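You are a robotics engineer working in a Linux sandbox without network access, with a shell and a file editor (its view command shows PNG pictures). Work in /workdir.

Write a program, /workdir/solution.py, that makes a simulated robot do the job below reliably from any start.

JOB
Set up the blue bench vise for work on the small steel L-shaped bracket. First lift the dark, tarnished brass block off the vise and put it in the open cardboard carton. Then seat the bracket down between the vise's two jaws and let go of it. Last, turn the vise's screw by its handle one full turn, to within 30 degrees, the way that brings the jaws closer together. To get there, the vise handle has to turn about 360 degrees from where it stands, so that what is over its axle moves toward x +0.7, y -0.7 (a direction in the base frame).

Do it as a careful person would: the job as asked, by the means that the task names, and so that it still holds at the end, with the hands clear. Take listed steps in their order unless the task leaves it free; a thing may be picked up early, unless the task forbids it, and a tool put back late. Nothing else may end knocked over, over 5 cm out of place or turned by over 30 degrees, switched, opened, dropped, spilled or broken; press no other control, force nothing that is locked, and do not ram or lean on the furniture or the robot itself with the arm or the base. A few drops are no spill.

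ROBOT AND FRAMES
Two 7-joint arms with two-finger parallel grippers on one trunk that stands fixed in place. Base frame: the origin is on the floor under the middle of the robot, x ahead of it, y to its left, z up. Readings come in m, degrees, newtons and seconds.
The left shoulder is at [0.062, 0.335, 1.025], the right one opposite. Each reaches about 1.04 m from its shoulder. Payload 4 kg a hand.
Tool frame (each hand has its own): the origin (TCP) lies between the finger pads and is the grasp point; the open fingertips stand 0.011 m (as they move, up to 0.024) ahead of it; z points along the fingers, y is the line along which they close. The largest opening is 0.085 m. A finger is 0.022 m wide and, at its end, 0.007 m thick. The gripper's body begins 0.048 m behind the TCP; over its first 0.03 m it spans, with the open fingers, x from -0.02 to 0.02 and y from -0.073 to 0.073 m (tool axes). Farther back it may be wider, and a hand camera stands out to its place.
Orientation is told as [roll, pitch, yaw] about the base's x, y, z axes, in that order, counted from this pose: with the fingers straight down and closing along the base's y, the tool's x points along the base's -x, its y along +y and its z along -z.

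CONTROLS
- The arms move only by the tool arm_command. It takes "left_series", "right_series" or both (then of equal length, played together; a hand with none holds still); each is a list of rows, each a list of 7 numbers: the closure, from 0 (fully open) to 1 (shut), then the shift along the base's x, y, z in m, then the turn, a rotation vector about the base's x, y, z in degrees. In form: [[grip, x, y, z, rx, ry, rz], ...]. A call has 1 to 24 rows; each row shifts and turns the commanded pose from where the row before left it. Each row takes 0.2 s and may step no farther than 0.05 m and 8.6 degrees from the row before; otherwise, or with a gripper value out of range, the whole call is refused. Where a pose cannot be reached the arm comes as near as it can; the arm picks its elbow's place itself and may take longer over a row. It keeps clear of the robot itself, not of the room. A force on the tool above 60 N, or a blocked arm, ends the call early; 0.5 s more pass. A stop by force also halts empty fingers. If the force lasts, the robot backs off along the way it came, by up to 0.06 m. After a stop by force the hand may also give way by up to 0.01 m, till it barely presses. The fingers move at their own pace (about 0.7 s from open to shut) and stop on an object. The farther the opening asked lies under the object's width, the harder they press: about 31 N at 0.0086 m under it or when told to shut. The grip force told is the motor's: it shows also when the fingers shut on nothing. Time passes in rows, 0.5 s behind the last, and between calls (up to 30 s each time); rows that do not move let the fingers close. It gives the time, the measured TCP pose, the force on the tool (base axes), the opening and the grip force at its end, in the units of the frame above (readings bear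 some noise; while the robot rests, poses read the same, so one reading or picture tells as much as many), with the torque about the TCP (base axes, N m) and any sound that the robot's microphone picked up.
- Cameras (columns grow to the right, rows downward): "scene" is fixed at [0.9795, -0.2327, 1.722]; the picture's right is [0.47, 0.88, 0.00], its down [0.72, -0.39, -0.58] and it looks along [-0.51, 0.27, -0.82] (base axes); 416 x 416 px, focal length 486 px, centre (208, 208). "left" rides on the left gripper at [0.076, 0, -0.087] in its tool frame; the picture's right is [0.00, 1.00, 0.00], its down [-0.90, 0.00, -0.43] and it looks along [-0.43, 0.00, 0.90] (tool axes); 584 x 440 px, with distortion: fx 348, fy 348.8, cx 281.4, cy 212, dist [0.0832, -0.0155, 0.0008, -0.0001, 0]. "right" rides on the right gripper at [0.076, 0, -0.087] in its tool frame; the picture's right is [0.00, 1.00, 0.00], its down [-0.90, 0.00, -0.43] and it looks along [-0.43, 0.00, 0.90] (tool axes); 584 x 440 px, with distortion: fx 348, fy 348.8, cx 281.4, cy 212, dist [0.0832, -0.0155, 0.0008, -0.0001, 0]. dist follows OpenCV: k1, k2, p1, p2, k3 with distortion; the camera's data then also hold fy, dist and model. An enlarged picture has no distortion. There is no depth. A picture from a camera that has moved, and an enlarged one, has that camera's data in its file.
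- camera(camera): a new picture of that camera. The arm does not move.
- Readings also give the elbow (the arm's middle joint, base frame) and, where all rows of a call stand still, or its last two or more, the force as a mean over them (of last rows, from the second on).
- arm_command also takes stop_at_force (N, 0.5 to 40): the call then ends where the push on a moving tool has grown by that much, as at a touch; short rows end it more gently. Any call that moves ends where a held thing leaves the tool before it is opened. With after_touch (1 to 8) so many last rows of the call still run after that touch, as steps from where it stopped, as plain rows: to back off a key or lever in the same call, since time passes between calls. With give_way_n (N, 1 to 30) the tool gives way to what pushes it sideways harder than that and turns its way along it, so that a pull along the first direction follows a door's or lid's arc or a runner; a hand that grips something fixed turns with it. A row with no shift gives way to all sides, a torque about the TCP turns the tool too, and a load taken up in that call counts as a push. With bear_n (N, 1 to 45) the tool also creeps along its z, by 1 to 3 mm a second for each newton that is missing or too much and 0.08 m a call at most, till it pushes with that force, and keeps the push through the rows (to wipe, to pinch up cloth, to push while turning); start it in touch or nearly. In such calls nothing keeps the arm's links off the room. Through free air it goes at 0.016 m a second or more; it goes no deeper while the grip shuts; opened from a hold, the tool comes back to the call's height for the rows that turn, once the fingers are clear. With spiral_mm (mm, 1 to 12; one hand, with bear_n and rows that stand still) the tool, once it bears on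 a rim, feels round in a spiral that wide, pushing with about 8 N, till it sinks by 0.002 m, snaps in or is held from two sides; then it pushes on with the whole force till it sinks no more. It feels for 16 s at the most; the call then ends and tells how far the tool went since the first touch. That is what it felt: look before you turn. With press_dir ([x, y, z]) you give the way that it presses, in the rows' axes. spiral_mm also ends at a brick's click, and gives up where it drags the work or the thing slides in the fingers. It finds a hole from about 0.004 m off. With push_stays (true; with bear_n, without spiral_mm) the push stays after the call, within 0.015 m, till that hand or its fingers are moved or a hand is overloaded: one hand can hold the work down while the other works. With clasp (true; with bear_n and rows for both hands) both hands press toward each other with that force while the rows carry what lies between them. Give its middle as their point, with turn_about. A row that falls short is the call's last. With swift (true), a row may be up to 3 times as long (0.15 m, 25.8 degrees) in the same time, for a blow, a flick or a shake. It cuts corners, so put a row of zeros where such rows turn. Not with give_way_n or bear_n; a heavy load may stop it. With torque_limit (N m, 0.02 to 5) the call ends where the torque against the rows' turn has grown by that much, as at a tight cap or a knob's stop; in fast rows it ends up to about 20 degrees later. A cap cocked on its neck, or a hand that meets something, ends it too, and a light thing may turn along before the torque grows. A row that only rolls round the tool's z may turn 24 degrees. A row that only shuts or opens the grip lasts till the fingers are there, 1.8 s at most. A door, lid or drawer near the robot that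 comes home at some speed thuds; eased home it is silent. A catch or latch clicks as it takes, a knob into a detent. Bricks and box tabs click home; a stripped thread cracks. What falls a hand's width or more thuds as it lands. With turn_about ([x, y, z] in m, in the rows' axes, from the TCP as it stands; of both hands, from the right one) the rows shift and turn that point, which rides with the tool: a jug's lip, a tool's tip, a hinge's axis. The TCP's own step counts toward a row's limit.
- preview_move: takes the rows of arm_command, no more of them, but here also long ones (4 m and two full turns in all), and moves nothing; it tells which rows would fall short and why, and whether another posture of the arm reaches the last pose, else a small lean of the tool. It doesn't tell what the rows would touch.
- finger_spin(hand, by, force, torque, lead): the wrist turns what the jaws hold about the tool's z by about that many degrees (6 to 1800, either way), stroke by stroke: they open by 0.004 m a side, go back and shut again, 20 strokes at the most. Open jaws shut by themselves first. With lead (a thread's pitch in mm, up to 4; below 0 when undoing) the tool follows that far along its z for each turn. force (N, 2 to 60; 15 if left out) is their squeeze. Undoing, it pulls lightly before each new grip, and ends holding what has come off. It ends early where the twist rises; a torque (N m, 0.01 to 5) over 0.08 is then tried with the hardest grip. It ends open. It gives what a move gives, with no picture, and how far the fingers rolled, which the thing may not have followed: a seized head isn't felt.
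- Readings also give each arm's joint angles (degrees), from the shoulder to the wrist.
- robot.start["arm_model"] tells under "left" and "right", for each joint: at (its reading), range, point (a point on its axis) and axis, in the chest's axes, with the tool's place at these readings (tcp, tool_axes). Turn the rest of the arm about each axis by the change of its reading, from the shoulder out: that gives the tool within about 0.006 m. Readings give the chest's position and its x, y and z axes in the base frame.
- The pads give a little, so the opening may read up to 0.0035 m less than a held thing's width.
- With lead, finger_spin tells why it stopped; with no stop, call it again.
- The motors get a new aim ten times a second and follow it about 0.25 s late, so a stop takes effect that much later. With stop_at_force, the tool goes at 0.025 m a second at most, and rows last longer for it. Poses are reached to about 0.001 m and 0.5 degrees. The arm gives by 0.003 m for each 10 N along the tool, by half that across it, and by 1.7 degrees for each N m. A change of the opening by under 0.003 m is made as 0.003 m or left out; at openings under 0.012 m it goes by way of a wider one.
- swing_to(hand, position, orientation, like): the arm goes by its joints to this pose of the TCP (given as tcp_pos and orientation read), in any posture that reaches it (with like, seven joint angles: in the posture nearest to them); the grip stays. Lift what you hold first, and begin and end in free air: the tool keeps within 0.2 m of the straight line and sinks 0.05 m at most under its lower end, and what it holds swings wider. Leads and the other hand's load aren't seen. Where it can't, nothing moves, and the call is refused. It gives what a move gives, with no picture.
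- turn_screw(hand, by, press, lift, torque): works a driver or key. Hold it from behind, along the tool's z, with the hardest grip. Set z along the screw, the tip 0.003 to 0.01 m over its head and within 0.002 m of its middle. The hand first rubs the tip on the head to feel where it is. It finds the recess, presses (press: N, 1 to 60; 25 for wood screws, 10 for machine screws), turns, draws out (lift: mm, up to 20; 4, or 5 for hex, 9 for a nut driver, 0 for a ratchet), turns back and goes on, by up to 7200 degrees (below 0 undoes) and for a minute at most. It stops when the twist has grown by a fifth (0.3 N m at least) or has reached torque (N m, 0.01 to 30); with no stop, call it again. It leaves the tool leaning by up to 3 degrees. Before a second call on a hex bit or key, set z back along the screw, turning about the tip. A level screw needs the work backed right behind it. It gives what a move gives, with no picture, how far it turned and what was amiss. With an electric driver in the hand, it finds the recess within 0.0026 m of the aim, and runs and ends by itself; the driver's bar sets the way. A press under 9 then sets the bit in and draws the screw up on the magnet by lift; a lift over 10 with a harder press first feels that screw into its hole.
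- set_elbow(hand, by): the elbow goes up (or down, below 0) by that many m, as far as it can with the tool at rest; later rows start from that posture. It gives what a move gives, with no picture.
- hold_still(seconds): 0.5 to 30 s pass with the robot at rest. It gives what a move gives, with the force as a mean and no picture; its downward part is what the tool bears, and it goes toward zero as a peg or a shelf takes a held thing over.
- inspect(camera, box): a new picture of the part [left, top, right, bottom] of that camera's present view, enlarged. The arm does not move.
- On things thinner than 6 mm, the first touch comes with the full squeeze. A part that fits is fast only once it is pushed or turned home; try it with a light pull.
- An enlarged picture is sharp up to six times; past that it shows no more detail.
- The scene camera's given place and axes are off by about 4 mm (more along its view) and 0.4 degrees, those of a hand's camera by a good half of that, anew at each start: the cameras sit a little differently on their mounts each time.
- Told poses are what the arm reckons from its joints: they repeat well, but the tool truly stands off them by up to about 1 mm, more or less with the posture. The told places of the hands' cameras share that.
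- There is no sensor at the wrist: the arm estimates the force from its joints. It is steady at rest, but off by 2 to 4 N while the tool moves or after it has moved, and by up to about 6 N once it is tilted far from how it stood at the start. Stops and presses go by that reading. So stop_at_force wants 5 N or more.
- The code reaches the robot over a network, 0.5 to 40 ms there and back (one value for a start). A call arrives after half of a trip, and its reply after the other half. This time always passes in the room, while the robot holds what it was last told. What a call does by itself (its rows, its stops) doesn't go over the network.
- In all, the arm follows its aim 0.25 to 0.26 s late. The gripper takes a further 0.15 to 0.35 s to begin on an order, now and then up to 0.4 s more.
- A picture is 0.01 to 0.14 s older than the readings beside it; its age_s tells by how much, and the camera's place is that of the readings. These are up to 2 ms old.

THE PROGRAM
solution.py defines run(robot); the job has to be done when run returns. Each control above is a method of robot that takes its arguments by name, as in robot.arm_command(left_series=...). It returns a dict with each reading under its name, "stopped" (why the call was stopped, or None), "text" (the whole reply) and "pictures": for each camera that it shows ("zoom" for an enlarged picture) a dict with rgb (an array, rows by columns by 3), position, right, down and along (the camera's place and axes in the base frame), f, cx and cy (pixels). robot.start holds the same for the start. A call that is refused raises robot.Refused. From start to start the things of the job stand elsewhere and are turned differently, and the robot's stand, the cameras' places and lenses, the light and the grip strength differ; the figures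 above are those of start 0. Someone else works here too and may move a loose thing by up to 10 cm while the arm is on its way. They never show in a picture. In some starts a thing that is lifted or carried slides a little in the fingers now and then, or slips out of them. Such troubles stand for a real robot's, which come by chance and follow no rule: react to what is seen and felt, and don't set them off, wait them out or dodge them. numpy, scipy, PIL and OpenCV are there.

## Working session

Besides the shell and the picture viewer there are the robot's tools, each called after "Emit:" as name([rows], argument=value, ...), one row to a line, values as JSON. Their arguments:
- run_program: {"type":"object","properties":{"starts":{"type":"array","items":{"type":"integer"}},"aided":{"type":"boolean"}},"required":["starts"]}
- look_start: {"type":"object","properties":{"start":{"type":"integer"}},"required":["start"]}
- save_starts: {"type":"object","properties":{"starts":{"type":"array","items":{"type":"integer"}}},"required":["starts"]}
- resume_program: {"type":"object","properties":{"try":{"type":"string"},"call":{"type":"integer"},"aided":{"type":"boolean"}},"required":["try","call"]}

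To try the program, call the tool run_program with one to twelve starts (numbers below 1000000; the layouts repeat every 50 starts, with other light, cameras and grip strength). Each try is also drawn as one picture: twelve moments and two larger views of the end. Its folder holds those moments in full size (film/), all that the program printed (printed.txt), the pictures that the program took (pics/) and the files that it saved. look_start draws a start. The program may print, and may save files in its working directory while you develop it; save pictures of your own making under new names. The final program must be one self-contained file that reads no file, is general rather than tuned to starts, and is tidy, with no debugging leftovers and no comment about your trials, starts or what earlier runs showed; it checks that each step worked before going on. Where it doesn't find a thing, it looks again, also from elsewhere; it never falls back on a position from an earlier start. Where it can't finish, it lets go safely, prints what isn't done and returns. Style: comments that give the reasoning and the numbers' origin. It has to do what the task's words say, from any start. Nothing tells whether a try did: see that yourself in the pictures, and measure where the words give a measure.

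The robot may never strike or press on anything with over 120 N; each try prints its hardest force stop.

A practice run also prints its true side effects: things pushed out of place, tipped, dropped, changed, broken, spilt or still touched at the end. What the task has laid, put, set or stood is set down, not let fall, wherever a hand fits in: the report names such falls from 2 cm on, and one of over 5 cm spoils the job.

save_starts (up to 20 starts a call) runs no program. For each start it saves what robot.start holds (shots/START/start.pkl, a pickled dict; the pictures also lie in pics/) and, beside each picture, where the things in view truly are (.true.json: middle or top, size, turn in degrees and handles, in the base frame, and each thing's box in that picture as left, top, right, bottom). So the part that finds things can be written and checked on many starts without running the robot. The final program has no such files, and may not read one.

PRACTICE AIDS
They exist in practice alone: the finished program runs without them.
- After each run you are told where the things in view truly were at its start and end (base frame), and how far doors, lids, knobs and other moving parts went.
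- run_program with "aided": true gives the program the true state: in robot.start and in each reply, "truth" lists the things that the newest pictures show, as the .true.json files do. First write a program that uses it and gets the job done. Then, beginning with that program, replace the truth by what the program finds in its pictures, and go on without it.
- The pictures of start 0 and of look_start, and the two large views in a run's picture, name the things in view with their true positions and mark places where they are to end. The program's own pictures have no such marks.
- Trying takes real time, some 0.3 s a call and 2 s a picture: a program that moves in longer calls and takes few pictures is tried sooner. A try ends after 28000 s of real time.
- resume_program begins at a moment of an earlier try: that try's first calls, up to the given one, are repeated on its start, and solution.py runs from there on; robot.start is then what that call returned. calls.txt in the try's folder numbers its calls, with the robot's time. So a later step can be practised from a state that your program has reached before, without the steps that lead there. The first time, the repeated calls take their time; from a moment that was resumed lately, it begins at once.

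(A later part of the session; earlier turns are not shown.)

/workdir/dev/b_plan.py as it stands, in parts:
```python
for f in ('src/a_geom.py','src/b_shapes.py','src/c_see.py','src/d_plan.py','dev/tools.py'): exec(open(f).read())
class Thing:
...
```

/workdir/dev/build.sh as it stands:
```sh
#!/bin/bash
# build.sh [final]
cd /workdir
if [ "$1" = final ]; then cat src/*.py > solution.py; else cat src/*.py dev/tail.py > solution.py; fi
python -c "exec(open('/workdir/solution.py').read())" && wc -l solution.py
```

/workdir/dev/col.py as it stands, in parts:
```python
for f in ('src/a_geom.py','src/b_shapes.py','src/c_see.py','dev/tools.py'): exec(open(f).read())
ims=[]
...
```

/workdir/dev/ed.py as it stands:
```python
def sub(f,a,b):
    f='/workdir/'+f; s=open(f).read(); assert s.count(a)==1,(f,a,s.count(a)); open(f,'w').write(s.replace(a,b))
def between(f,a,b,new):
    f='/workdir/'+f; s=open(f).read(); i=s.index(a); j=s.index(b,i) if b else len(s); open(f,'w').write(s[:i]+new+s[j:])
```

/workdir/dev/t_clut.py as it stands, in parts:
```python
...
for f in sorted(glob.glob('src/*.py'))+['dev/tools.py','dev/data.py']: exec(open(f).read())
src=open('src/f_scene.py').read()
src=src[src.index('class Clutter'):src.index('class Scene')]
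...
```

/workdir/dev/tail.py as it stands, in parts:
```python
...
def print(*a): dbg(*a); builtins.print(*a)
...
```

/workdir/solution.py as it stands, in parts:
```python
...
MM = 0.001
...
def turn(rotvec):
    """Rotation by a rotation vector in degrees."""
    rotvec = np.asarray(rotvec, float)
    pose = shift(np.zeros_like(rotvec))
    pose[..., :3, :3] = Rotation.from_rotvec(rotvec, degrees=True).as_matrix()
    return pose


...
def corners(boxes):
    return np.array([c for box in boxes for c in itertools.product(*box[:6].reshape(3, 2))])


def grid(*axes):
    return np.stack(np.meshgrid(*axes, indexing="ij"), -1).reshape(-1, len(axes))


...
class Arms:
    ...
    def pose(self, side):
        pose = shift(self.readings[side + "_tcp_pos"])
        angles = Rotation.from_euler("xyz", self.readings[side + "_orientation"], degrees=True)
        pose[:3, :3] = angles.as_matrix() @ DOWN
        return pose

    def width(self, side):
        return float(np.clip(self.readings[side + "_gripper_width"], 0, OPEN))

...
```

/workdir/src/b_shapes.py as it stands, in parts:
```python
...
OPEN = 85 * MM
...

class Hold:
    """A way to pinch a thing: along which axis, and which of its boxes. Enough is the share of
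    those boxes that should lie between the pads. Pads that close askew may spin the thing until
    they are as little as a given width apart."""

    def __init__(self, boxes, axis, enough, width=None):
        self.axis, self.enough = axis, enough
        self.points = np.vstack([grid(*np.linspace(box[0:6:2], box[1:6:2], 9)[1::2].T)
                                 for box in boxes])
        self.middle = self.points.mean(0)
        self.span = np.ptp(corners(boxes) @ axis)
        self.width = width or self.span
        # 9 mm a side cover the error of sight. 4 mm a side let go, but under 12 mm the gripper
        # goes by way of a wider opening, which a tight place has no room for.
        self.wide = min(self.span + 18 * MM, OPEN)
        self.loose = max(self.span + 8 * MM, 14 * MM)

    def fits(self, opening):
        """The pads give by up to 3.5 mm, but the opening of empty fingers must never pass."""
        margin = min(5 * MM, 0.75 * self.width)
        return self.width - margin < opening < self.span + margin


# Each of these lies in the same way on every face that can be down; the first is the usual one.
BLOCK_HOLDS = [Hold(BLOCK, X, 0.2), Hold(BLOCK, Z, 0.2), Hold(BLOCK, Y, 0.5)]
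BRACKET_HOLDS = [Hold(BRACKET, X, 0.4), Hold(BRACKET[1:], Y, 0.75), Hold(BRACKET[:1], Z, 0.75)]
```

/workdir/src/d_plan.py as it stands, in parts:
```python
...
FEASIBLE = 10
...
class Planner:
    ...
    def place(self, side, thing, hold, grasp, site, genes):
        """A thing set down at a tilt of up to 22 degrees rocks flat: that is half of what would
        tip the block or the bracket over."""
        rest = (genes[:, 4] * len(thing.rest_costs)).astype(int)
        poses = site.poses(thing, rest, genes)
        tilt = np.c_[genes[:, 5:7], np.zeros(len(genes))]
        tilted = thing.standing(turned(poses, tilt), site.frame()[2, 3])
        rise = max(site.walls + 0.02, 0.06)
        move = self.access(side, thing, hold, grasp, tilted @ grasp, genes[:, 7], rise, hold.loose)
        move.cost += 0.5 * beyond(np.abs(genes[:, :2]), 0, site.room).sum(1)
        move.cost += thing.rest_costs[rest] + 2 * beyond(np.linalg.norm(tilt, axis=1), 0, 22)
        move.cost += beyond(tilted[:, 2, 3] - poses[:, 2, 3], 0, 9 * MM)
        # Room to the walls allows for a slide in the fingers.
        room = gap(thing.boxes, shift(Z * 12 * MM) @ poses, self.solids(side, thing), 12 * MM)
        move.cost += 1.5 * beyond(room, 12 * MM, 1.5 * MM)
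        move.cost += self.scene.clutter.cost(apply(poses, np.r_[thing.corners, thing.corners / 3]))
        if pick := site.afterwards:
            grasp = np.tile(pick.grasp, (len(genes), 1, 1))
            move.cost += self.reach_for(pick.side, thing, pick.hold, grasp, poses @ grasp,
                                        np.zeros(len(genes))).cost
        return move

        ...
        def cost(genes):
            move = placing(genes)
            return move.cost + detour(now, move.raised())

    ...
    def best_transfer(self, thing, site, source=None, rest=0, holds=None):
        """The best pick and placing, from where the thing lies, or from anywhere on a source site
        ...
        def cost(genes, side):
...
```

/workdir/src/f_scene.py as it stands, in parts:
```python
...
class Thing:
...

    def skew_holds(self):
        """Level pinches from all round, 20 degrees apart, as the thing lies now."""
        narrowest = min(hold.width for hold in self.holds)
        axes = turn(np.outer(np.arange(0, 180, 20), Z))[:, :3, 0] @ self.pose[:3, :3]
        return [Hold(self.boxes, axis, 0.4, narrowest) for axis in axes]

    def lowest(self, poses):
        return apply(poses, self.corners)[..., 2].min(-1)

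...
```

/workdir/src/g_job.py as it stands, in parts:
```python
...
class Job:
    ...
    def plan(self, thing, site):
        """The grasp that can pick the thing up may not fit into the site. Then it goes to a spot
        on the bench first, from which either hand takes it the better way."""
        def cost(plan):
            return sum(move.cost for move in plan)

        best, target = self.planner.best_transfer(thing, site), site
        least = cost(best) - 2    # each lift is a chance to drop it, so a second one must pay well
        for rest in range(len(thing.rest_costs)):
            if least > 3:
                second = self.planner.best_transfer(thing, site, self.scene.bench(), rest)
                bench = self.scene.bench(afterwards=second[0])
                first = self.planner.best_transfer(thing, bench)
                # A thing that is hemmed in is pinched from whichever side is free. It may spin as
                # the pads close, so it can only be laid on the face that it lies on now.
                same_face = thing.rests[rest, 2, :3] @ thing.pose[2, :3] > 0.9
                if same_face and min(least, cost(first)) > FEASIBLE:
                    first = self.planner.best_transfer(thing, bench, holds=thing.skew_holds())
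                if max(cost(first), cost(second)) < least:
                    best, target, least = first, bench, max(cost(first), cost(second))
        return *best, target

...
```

```bash
cd /workdir; python - <<'E'
exec(open('dev/ed.py').read())
between('src/b_shapes.py','class Hold:','# Each of these lies','''class Hold:
    """A way to pinch a thing: along which axis, and which of its boxes. Enough is the share of
    those boxes that should lie between the pads."""

    def __init__(self, boxes, axis, enough):
        self.axis, self.enough = axis, enough
        self.points = np.vstack([grid(*np.linspace(box[0:6:2], box[1:6:2], 9)[1::2].T)
                                 for box in boxes])
        self.middle = self.points.mean(0)
        self.width = self.span = np.ptp(corners(boxes) @ axis)
        # 9 mm a side cover the error of sight. 4 mm a side let go, but under 12 mm the gripper
        # goes by way of a wider opening, which a tight place has no room for.
        self.wide = min(self.span + 18 * MM, OPEN)
        self.loose = max(self.span + 8 * MM, 14 * MM)
        self.rest = None    # the face that it has to be laid on, if any

    def fits(self, opening):
        """The pads give by up to 3.5 mm, but the opening of empty fingers must never pass."""
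        margin = min(5 * MM, 0.75 * self.width)
        return self.width - margin < opening < self.span + margin


class SkewHold(Hold):
    """Pads that close askew may spin the thing until they hold it by its least width. That leaves
    its bearing unknown, so it can only be laid on the face that it lay on."""

    def __init__(self, boxes, axis, width, rest):
        super().__init__(boxes, axis, 0.4)
        self.width, self.rest = width, rest


''')
between('src/f_scene.py','    def skew_holds(self):','    def lowest(self, poses):','''    def skew_holds(self, rest):
        """Level pinches from all round, 20 degrees apart, for the thing lying on this face."""
        narrowest = min(hold.width for hold in self.holds)
        axes = turn(np.outer(np.arange(0, 180, 20), Z))[:, :3, 0] @ self.rests[rest, :3, :3]
        return [SkewHold(self.boxes, axis, narrowest, rest) for axis in axes]

''')
between('src/g_job.py','                # A thing that is hemmed in','                if max(cost(first)','''                # A thing that is hemmed in is pinched from whichever side is free.
                same_face = thing.rests[rest, 2, :3] @ thing.pose[2, :3] > 0.9
                if same_face and min(least, cost(first)) > FEASIBLE:
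                    first = self.planner.best_transfer(thing, bench, holds=thing.skew_holds(rest))
''')
sub('src/d_plan.py','''        rest = (genes[:, 4] * len(thing.rest_costs)).astype(int)
''','''        rest = (genes[:, 4] * len(thing.rest_costs)).astype(int)
        if hold.rest is not None:
            rest[:] = hold.rest
''')
E
cat > dev/force_skew.py <<'E'

# practice only: the first two lifts of the bracket are skew pinches at the given angles
real_plan, FORCED = Job.plan, []
def forced_plan(self, thing, site):
    if thing is self.scene.bracket and len(FORCED) < 2 and abs(thing.pose[2, 2]) > 0.9:
        FORCED.append(1)
        rng = np.random.default_rng(int(abs(thing.pose[0, 3]) * 1e4))
        holds = thing.skew_holds(0)
        holds = [holds[i] for i in [(1, 8), (2, 7), (3, 6), (2, 7), (3, 6)][rng.integers(5)]]
        second = self.planner.best_transfer(thing, site, self.scene.bench(), 0)
        bench = self.scene.bench(afterwards=second[0])
        first = self.planner.best_transfer(thing, bench, holds=holds)
        print(f'FORCED skew {np.degrees(np.arctan2(first[0].hold.axis[1], first[0].hold.axis[0])):.0f} costs {first[0].cost:.1f} {first[1].cost:.1f}')
        if first[0].cost < FEASIBLE: return *first, bench
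    return real_plan(self, thing, site)
Job.plan = forced_plan
E
export OMP_NUM_THREADS=1; python dev/t_case2.py 0 > /tmp/r0.txt 2>&1 & python dev/t_case2.py 1 > /tmp/r1.txt 2>&1; wait; cat /tmp/r0.txt /tmp/r1.txt; bash dev/build.sh; cat dev/force_skew.py >> solution.py; python -c "exec(open('solution.py').read())"
```

```text
40 (0.827, 0.054, 15) 0 STAGED span 27 [0.77 0.64 0.  ] l w2 c5.9 L22@24 (-0.12,0.11) | l w2 c1.0 L25@32 (-0.10,0.02) 69s
40 [0.833, 0.085, 43.242] 0 STAGED span 29 [0.5  0.87 0.  ] l w2 c7.3 L20@35 (-0.14,0.13) | l w2 c1.7 L29@13 (-0.09,0.02) 69s
45 [1.01, 0.109, 111.466] 0 STAGED span 27 [-0.77  0.64  0.  ] l w2 c0.7 L56@27 (0.02,0.23) | l w2 c0.9 L53@105 (-0.21,0.07) 60s
40 [0.849, 0.029, 198.348] 1 STAGED span 35 [ 0.    0.64 -0.77] l w2 c0.4 L34@13 (-0.09,0.11)side | l w2 c3.8 L31@5 (-0.10,0.03)side 73s
45 [0.952, 0.095, 100.194] 1 STAGED span 20 [-0.    0.64  0.77] l w2 c1.6 L50@14 (-0.01,0.18)side | l w2 c3.7 L45@93 (-0.18,0.11)side 55s
4 [0.904, -0.014, -100.869] 0 STAGED span 27 [-0.77  0.64  0.  ] l w2 c0.8 L55@-5 (0.03,0.16) | l w2 c0.7 L51@-49 (-0.17,0.11) 41s
40 [0.821, 0.093, 45.496] 0 STAGED span 27 [0.17 0.98 0.  ] l w2 c9.8 L18@37 (-0.15,0.13) | l w2 c2.5 L28@23 (-0.09,0.02) 72s
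40 [0.833, 0.047, 103.163] 1 STAGED span 23 [-0.    0.87  0.5 ] l w2 c1.7 L30@1 (-0.11,0.11)side | l w2 c5.3 L39@76 (-0.14,0.02)side 77s
45 [1.033, 0.193, 212.218] 1 STAGED span 34 [ 0.    0.87 -0.5 ] l w2 c1.2 L61@46 (-0.03,0.30)side | l w2 c4.6 L55@74 (-0.15,0.08)side 61s
1723 solution.py
```

Emit:
run_program(starts=[90,87,94,91], aided=true)

```text
start 90: the program ran to its end; ended at 306 s after 132 calls; force stops 0; side effects: none; picture: runs/017_start90/film.png
truly, at the start (base frame, m): tarnished brass manifold middle [0.838, -0.11, 1.014], turned 45.0 degrees; empty pump carton middle [0.726, 0.104, 0.925], turned -50.0 degrees; corner brace middle [0.79, 0.018, 0.902], turned 27.0 degrees; vise jaws top [0.838, -0.11, 0.961], turned -45.0 degrees; vise handle middle [0.781, -0.189, 0.923], turned to 0.0 degrees (shut 0.0, open 2880.0); hand vacuum power button middle [0.484, 0.471, 1.042], slid to -0.0 (shut 0.0, open 0.002)
truly, at the end (base frame, m): tarnished brass manifold middle [0.726, 0.102, 0.908], turned 39.0 degrees; empty pump carton middle [0.726, 0.104, 0.925], turned -50.0 degrees; corner brace middle [0.838, -0.111, 0.973], turned 43.0 degrees; vise jaws top [0.838, -0.11, 0.961], turned -45.0 degrees; vise handle middle [0.781, -0.189, 0.924], turned to 358.1 degrees (shut 0.0, open 2880.0); hand vacuum power button middle [0.484, 0.471, 1.042], slid to -0.0 (shut 0.0, open 0.002); hand vacuum middle [0.427, 0.527, 0.966], turned -45.0 degrees
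truly, parts that move: vise handle turns from 0 (shut) to 2880 (open) degrees: 0 at the start, 0 to 358.1 on the way, 358.1 at the end; hand vacuum power button slides from 0 (shut) to 2 (open) mm: -0 at the start, -0 to -0 on the way, -0 at the end; vise jaw slides from 0 (shut) to 40 (open) mm: 0 at the start, 0 to 5 on the way, 5 at the end; aerator drawer slides from 0 (shut) to 110 (open) mm: 0 at the start, 0 to 0 on the way, 0 at the end
FORCED skew 140 costs 6.7 1.6
FORCED skew 60 costs 2.7 0.7
Done: the block is in the carton, the bracket in the vise, and the screw turned.
END real 944s cpu 109s calls 132 pictures 34 robot 305.7s elbow 1.20 force 12

start 87: the program ran to its end; ended at 526 s after 214 calls; force stops 0; side effects: none; picture: runs/017_start87/film.png
truly, at the start (base frame, m): tarnished brass manifold middle [0.803, -0.074, 1.014], turned 45.0 degrees; empty pump carton middle [0.415, 0.323, 0.925], turned 123.0 degrees; corner brace middle [0.518, 0.221, 0.902], turned -161.0 degrees; vise jaws top [0.803, -0.074, 0.961], turned -45.0 degrees; vise handle middle [0.746, -0.153, 0.923], turned to 0.0 degrees (shut 0.0, open 2880.0)
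truly, at the end (base frame, m): tarnished brass manifold middle [0.416, 0.323, 0.908], turned 33.0 degrees; empty pump carton middle [0.415, 0.323, 0.925], turned 123.0 degrees; corner brace middle [0.799, -0.074, 0.973], turned -138.0 degrees; vise jaws top [0.803, -0.074, 0.961], turned -45.0 degrees; vise handle middle [0.746, -0.153, 0.925], turned to 353.6 degrees (shut 0.0, open 2880.0); hand vacuum middle [0.392, 0.563, 0.966], turned -45.0 degrees
truly, parts that move: vise handle turns from 0 (shut) to 2880 (open) degrees: 0 at the start, 0 to 353.6 on the way, 353.6 at the end; vise jaw slides from 0 (shut) to 40 (open) mm: 0 at the start, 0 to 4.9 on the way, 4.9 at the end; rack wheel drawer slides from 0 (shut) to 110 (open) mm: 0 at the start, 0 to 0 on the way, 0 at the end; aerator drawer slides from 0 (shut) to 110 (open) mm: 0 at the start, 0 to 0 on the way, 0 at the end; copper cap drawer slides from 0 (shut) to 110 (open) mm: -0 at the start, -0 to -0 on the way, -0 at the end; pipe nipple drawer slides from 0 (shut) to 110 (open) mm: 0 at the start, 0 to 0 on the way, 0 at the end; brass elbow drawer slides from 0 (shut) to 110 (open) mm: 0 at the start, 0 to 0 on the way, 0 at the end; pipe plug drawer slides from 0 (shut) to 110 (open) mm: -0 at the start, -0 to -0 on the way, -0 at the end
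  !!MISSED bracket right #23
FORCED skew 140 costs 0.1 0.2
FORCED skew 40 costs 0.2 0.3
Trying again: the bracket slipped out of the fingers.
Trying again: the bracket slipped out of the fingers.
Trying again: the bracket slipped out of the fingers.
Done: the block is in the carton, the bracket in the vise, and the screw turned.
END real 1549s cpu 211s calls 214 pictures 57 robot 526.4s elbow 1.16 force 12

start 94: the program ran to its end; ended at 306 s after 137 calls; force stops 0; side effects: none; picture: runs/017_start94/film.png
truly, at the start (base frame, m): tarnished brass manifold middle [0.62, 0.465, 1.014], turned 90.0 degrees; empty pump carton middle [0.265, 0.511, 0.925], turned 13.0 degrees; corner brace middle [0.427, 0.495, 0.902], turned -20.0 degrees; vise jaws top [0.62, 0.465, 0.961], turned 0.0 degrees; vise handle middle [0.636, 0.369, 0.923], turned to 0.0 degrees (shut 0.0, open 2880.0); vise jaw middle [0.62, 0.431, 0.963], slid to 0.0 (shut 0.0, open 0.04); pipe wrench middle [0.28, 0.685, 0.905], turned 0.0 degrees
truly, at the end (base frame, m): tarnished brass manifold middle [0.27, 0.512, 0.908], turned 103.0 degrees; empty pump carton middle [0.265, 0.511, 0.925], turned 13.0 degrees; corner brace middle [0.621, 0.465, 0.973], turned 90.0 degrees; vise jaws top [0.62, 0.465, 0.961], turned 0.0 degrees; vise handle middle [0.636, 0.369, 0.923], turned to 358.8 degrees (shut 0.0, open 2880.0); pipe wrench middle [0.28, 0.685, 0.905], turned 0.0 degrees
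truly, parts that move: vise handle turns from 0 (shut) to 2880 (open) degrees: 0 at the start, 0 to 358.8 on the way, 358.8 at the end; vise jaw slides from 0 (shut) to 40 (open) mm: 0 at the start, 0 to 5 on the way, 5 at the end; hand vacuum power button slides from 0 (shut) to 2 (open) mm: -0 at the start, -0 to -0 on the way, -0 at the end
  !!MISSED bracket left #20
FORCED skew 60 costs 0.0 0.0
FORCED skew 140 costs 0.0 0.0
Done: the block is in the carton, the bracket in the vise, and the screw turned.
END real 935s cpu 110s calls 137 pictures 40 robot 305.7s elbow 1.24 force 15

start 91: the program ran to its end; ended at 324 s after 134 calls; force stops 0; side effects: none; picture: runs/017_start91/film.png
truly, at the start (base frame, m): tarnished brass manifold middle [0.732, -0.074, 1.014], turned 45.0 degrees; empty pump carton middle [0.464, 0.256, 0.925], turned -63.0 degrees; corner brace middle [0.619, 0.063, 0.902], turned 148.0 degrees; vise jaws top [0.732, -0.074, 0.961], turned -45.0 degrees; vise handle middle [0.675, -0.153, 0.923], turned to 0.0 degrees (shut 0.0, open 2880.0); hand vacuum power button middle [0.378, 0.506, 1.042], slid to -0.0 (shut 0.0, open 0.002); vise jaw middle [0.708, -0.098, 0.963], slid to 0.0 (shut 0.0, open 0.04)
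truly, at the end (base frame, m): tarnished brass manifold middle [0.462, 0.258, 0.908], turned 27.0 degrees; empty pump carton middle [0.464, 0.256, 0.925], turned -63.0 degrees; corner brace middle [0.732, -0.073, 0.973], turned -136.0 degrees; vise jaws top [0.732, -0.074, 0.961], turned -45.0 degrees; vise handle middle [0.675, -0.153, 0.924], turned to 355.7 degrees (shut 0.0, open 2880.0); hand vacuum power button middle [0.378, 0.506, 1.042], slid to -0.0 (shut 0.0, open 0.002); hand vacuum middle [0.321, 0.563, 0.966], turned -45.0 degrees
truly, parts that move: vise handle turns from 0 (shut) to 2880 (open) degrees: 0 at the start, 0 to 355.7 on the way, 355.7 at the end; hand vacuum power button slides from 0 (shut) to 2 (open) mm: -0 at the start, -0 to -0 on the way, -0 at the end; vise jaw slides from 0 (shut) to 40 (open) mm: 0 at the start, 0 to 4.9 on the way, 4.9 at the end; copper cap drawer slides from 0 (shut) to 110 (open) mm: -0 at the start, -0 to -0 on the way, -0 at the end; rack wheel drawer slides from 0 (shut) to 110 (open) mm: 0 at the start, 0 to 0 on the way, 0 at the end; copper coupling drawer slides from 0 (shut) to 110 (open) mm: 0 at the start, 0 to 0 on the way, 0 at the end; tine cap drawer slides from 0 (shut) to 110 (open) mm: 0 at the start, 0 to 0 on the way, 0 at the end
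  !!MISSED bracket right #23
  !!MISSED bracket right #27
FORCED skew 40 costs 0.0 0.1
Trying again: the bracket does not lie as it seemed to.
FORCED skew 20 costs 0.0 0.0
Done: the block is in the carton, the bracket in the vise, and the screw turned.
END real 980s cpu 116s calls 134 pictures 40 robot 323.6s elbow 1.22 force 15
```

```bash
cd /workdir; for s in 90 87 94 91; do echo == $s; sed -n '/FORCED/,/crank/p' runs/017_start$s/debug.txt | grep -E 'FORCED|picked|in hand|Trying|zoom|left the|placing' | cut -c1-190; done
```

```text
== 90
FORCED skew 140 costs 6.7 1.6
  search bracket in #53 right zoom 1.4s 0.98 err [ 0.8 -1.4 -0.9] [0.  0.  0.3] tilt0 up [0. 0. 1.]
  picked w1.9
  in hand bracket err [ -7.2 -15.8   0.6] [  3.9 -10.  -50.8] tilt11 up [-0.1  0.1  1. ]
  placing 1s r w2 c1.5 lean28@116 tilt10 deep9 detour 0.04
  search bracket in #69 right zoom 1.1s 0.97 err [ 0.8 -0.2 -0.9] [0.  0.  0.1] tilt0 up [0. 0. 1.]
FORCED skew 60 costs 2.7 0.7
  search bracket in #73 right zoom 1.1s 0.97 err [ 0.6 -0.7 -0.9] [0.  0.  0.4] tilt0 up [0. 0. 1.]
  picked w1.9
  in hand bracket err [-0.8  7.1  0.6] [-0.5  1.9 30.4] tilt2 up [ 0. -0.  1.]
  placing 1s r w2 c0.7 lean24@83 tilt2 deep11 detour 0.00
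  search bracket in #89 right zoom 1.3s 0.97 err [ 0.5 -1.5 -0.9] [0.  0.  0.6] tilt0 up [0. 0. 1.]
  search bracket in #93 right zoom 1.3s 0.96 err [ 0.5 -1.6 -0.9] [0.  0.  0.5] tilt0 up [0. 0. 1.]
  picked w1.9
  in hand bracket err [-0.6 -0.2  0.4] [-7.3  4.8  0. ] tilt9 up [0.1 0.  1. ]
  placing 1s r w2 c1.8 lean30@85 tilt9 deep8 detour 0.00
  search bracket in #109 right zoom 1.6s 0.96 err [ 1.3 -0.6 -0.9] [ 0.   0.  -0.1] tilt0 up [0. 0. 1.]
== 87
FORCED skew 140 costs 0.1 0.2
  search bracket in #62 right zoom 1.4s 0.98 err [-2.4 -0.  -0.8] [0.  0.  0.4] tilt0 up [0. 0. 1.]
  picked w2.0
  in hand bracket err [12.2  8.4 -1.1] [  0.7   0.2 -49.2] tilt1 up [0. 0. 1.]
  placing 1s r w2 c0.2 lean22@113 tilt1 deep15 detour 0.00
  search bracket in #78 right zoom 1.3s 0.96 err [-1.8  0.2 -0.8] [0.  0.  0.8] tilt0 up [0. 0. 1.]
FORCED skew 40 costs 0.2 0.3
  search bracket in #82 right zoom 1.4s 0.98 err [-1.   1.7 -0.8] [0.  0.  0.7] tilt0 up [0. 0. 1.]
  picked w2.0
  in hand bracket err [-5.4 -9.4 14.9] [-0.2 -1.7 50.1] tilt2 up [ 0. -0.  1.]
  placing 1s r w2 c0.3 lean24@59 tilt2 deep15 detour 0.00
  search bracket in #97 right zoom 1.5s 0.98 err [-1.7  1.3 -0.8] [0.  0.  0.7] tilt0 up [0. 0. 1.]
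  search bracket in #101 right zoom 1.6s 0.97 err [-1.9  1.3 -0.8] [0.  0.  0.8] tilt0 up [0. 0. 1.]
  picked w2.0
   #108 r n17 g1.00  t231.2 p[ 718.3   26.1 1049.4] w0.0 F[-0.5  1.4  1.5] q[ 22  48 -24  41  26  69  -9] e1.31 stopped in row 10 (right hand): the held thing left the tool; the commanded po
Trying again: the bracket slipped out of the fingers.
  search bracket in #112 right zoom 1.1s 0.97 err [-1.9  1.3 -6.3] [ 24.4 -88.5 -33.8] tilt90 up [1. 0. 0.]
  search bracket in #120 left zoom 1.1s 0.99 err [-0.3 -2.5 -6.3] [ 24.4 -88.5 -33.8] tilt90 up [1. 0. 0.]
  picked w2.0
   #127 l n19 g1.00  t303.0 p[ 630.4  172.  1002.9] w0.0 F[ 1.2 -1.3  0.1] q[-18  35 -33  81 -11  53 -56] e1.37 stopped in row 13 (left hand): the held thing left the tool; the commanded pos
Trying again: the bracket slipped out of the fingers.
  search bracket in #131 left zoom 1.3s 0.97 err [ 0.5 -2.9 -6.3] [-89.7  17.8  31. ] tilt90 up [1. 0. 0.]
  search bracket in #136 left zoom 1.1s 0.96 err [ 1.3 -0.  -6.3] [-90.   16.8  32. ] tilt90 up [1. 0. 0.]
  picked w2.0
  in hand bracket err [-0.1  0.2  0.6] [ 4.8 -0.2  0. ] tilt2 up [0.1 0.  1. ]
  placing 1s l w2 c1.0 lean47@-60 tilt4 deep7 detour 0.02
  search bracket in #152 left zoom 1.3s 0.96 err [-1.1 -0.9 -0.8] [0.  0.  0.2] tilt0 up [0. 0. 1.]
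  search bracket in #161 right zoom 1.2s 0.97 err [-1.8 -0.1 -0.8] [0.  0.  0.1] tilt0 up [0. 0. 1.]
   #166 r n7 g1.00 S20 t421.5 p[653.6 151.1 957.4] w0.0 F[-0.8  1.3  0.6] q[ 23  58 -30  41   8  63  39] e1.25 stopped in row 4 (right hand): the held thing left the tool; the commanded pose
Trying again: the bracket slipped out of the fingers.
  search bracket in #170 right zoom 1.2s 0.97 err [-1.5 -0.3 -0.8] [0.  0.  0.8] tilt0 up [0. 0. 1.]
  search bracket in #174 right zoom 1.2s 0.98 err [-1.6  0.  -0.8] [0.  0.  0.6] tilt0 up [0. 0. 1.]
  picked w2.0
  in hand bracket err [0.6 0.6 3.2] [-7.1 -3.6  0.4] tilt8 up [-0.  -0.1  1. ]
  placing 1s r w2 c1.1 lean25@71 tilt8 deep10 detour 0.02
  search bracket in #190 right zoom 1.5s 0.97 err [-2.1  1.2 -0.8] [0.  0.  0.4] tilt0 up [0. 0. 1.]
== 94
FORCED skew 60 costs 0.0 0.0
  search bracket in #59 left zoom 1.2s 0.98 err [ 0.7 -1.7 -0.4] [ 0.   0.  -0.1] tilt0 up [0. 0. 1.]
  picked w2.2
  in hand bracket err [8.1 5.2 0.9] [ 0.4  0.1 29.6] tilt0 up [ 0. -0.  1.]
  placing 1s l w2 c0.0 lean2@3 tilt0 deep16 detour 0.00
  search bracket in #75 left zoom 1.3s 0.96 err [ 2.  -1.2 -0.4] [0.  0.  0.1] tilt0 up [0. 0. 1.]
FORCED skew 140 costs 0.0 0.0
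  search bracket in #79 left zoom 1.2s 0.96 err [ 2.  -0.1 -0.4] [0.  0.  0.1] tilt0 up [0. 0. 1.]
  picked w2.2
  in hand bracket err [-9.5  1.8 -0.1] [  0.1  -0.1 -50.5] tilt0 up [-0. -0.  1.]
  placing 1s l w2 c0.0 lean1@-137 tilt0 deep16 detour 0.00
  search bracket in #95 left zoom 1.3s 0.96 err [ 1.9 -0.5 -0.4] [0.  0.  0.2] tilt0 up [0. 0. 1.]
  search bracket in #99 left zoom 1.2s 0.96 err [ 1.8 -0.5 -0.4] [0.  0.  0.1] tilt0 up [0. 0. 1.]
  picked w2.2
  in hand bracket err [-0.5  0.9 -0.7] [ 0.1 -0.  -0.5] tilt0 up [-0.  0.  1.]
  placing 1s l w2 c0.0 lean0@-112 tilt0 deep15 detour 0.00
  search bracket in #115 left zoom 1.4s 0.87 err [ 0.4 -0.3 -0.4] [0.  0.  0.1] tilt0 up [0. 0. 1.]
== 91
FORCED skew 40 costs 0.0 0.1
  search bracket in #65 left zoom 1.2s 0.96 err [-0.4  1.  -0.1] [0.  0.  0.4] tilt0 up [0. 0. 1.]
Trying again: the bracket does not lie as it seemed to.
  search bracket in #67 left zoom 1.2s 0.94 err [-0.4  1.  -0.1] [0.  0.  0.5] tilt0 up [0. 0. 1.]
FORCED skew 20 costs 0.0 0.0
  search bracket in #71 left zoom 1.3s 0.96 err [-0.6  0.6 -0.1] [0.  0.  0.1] tilt0 up [0. 0. 1.]
  picked w13.9
  in hand bracket err [-1.2 -1.4  0.5] [ 0.3 -0.2 -1.4] tilt0 up [0. 0. 1.]
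  placing 1s l w2 c0.0 lean5@14 tilt0 deep15 detour 0.00
  search bracket in #87 left zoom 1.2s 0.96 err [-0.8  0.2 -0.1] [0.  0.  0.3] tilt0 up [0. 0. 1.]
  search bracket in #95 right zoom 1.4s 0.96 err [ 1.7  1.6 -0.1] [ 0.   0.  -0.4] tilt0 up [0. 0. 1.]
  picked w2.0
  in hand bracket err [ 1.3  1.2 -0.2] [-4.6 -0.7  0.1] tilt5 up [-0.  -0.1  1. ]
  placing 1s r w2 c0.3 lean19@77 tilt5 deep11 detour 0.01
  search bracket in #111 right zoom 1.8s 0.97 err [ 2.2  1.3 -0.1] [ 0.   0.  -0.1] tilt0 up [0. 0. 1.]
```

```bash
cd /workdir; bash dev/build.sh final; grep -nE 'truth|pickle|open\(|DEBUG|dbg|FORCED' solution.py; awk 'length>100' solution.py | wc -l; cp solution.py /tmp/final_018.py; cp -r src /tmp/src_018; ls runs | grep -E 'start(2[0-9][0-9]|4[7-9])$'
```

```text
1628 solution.py
0
```

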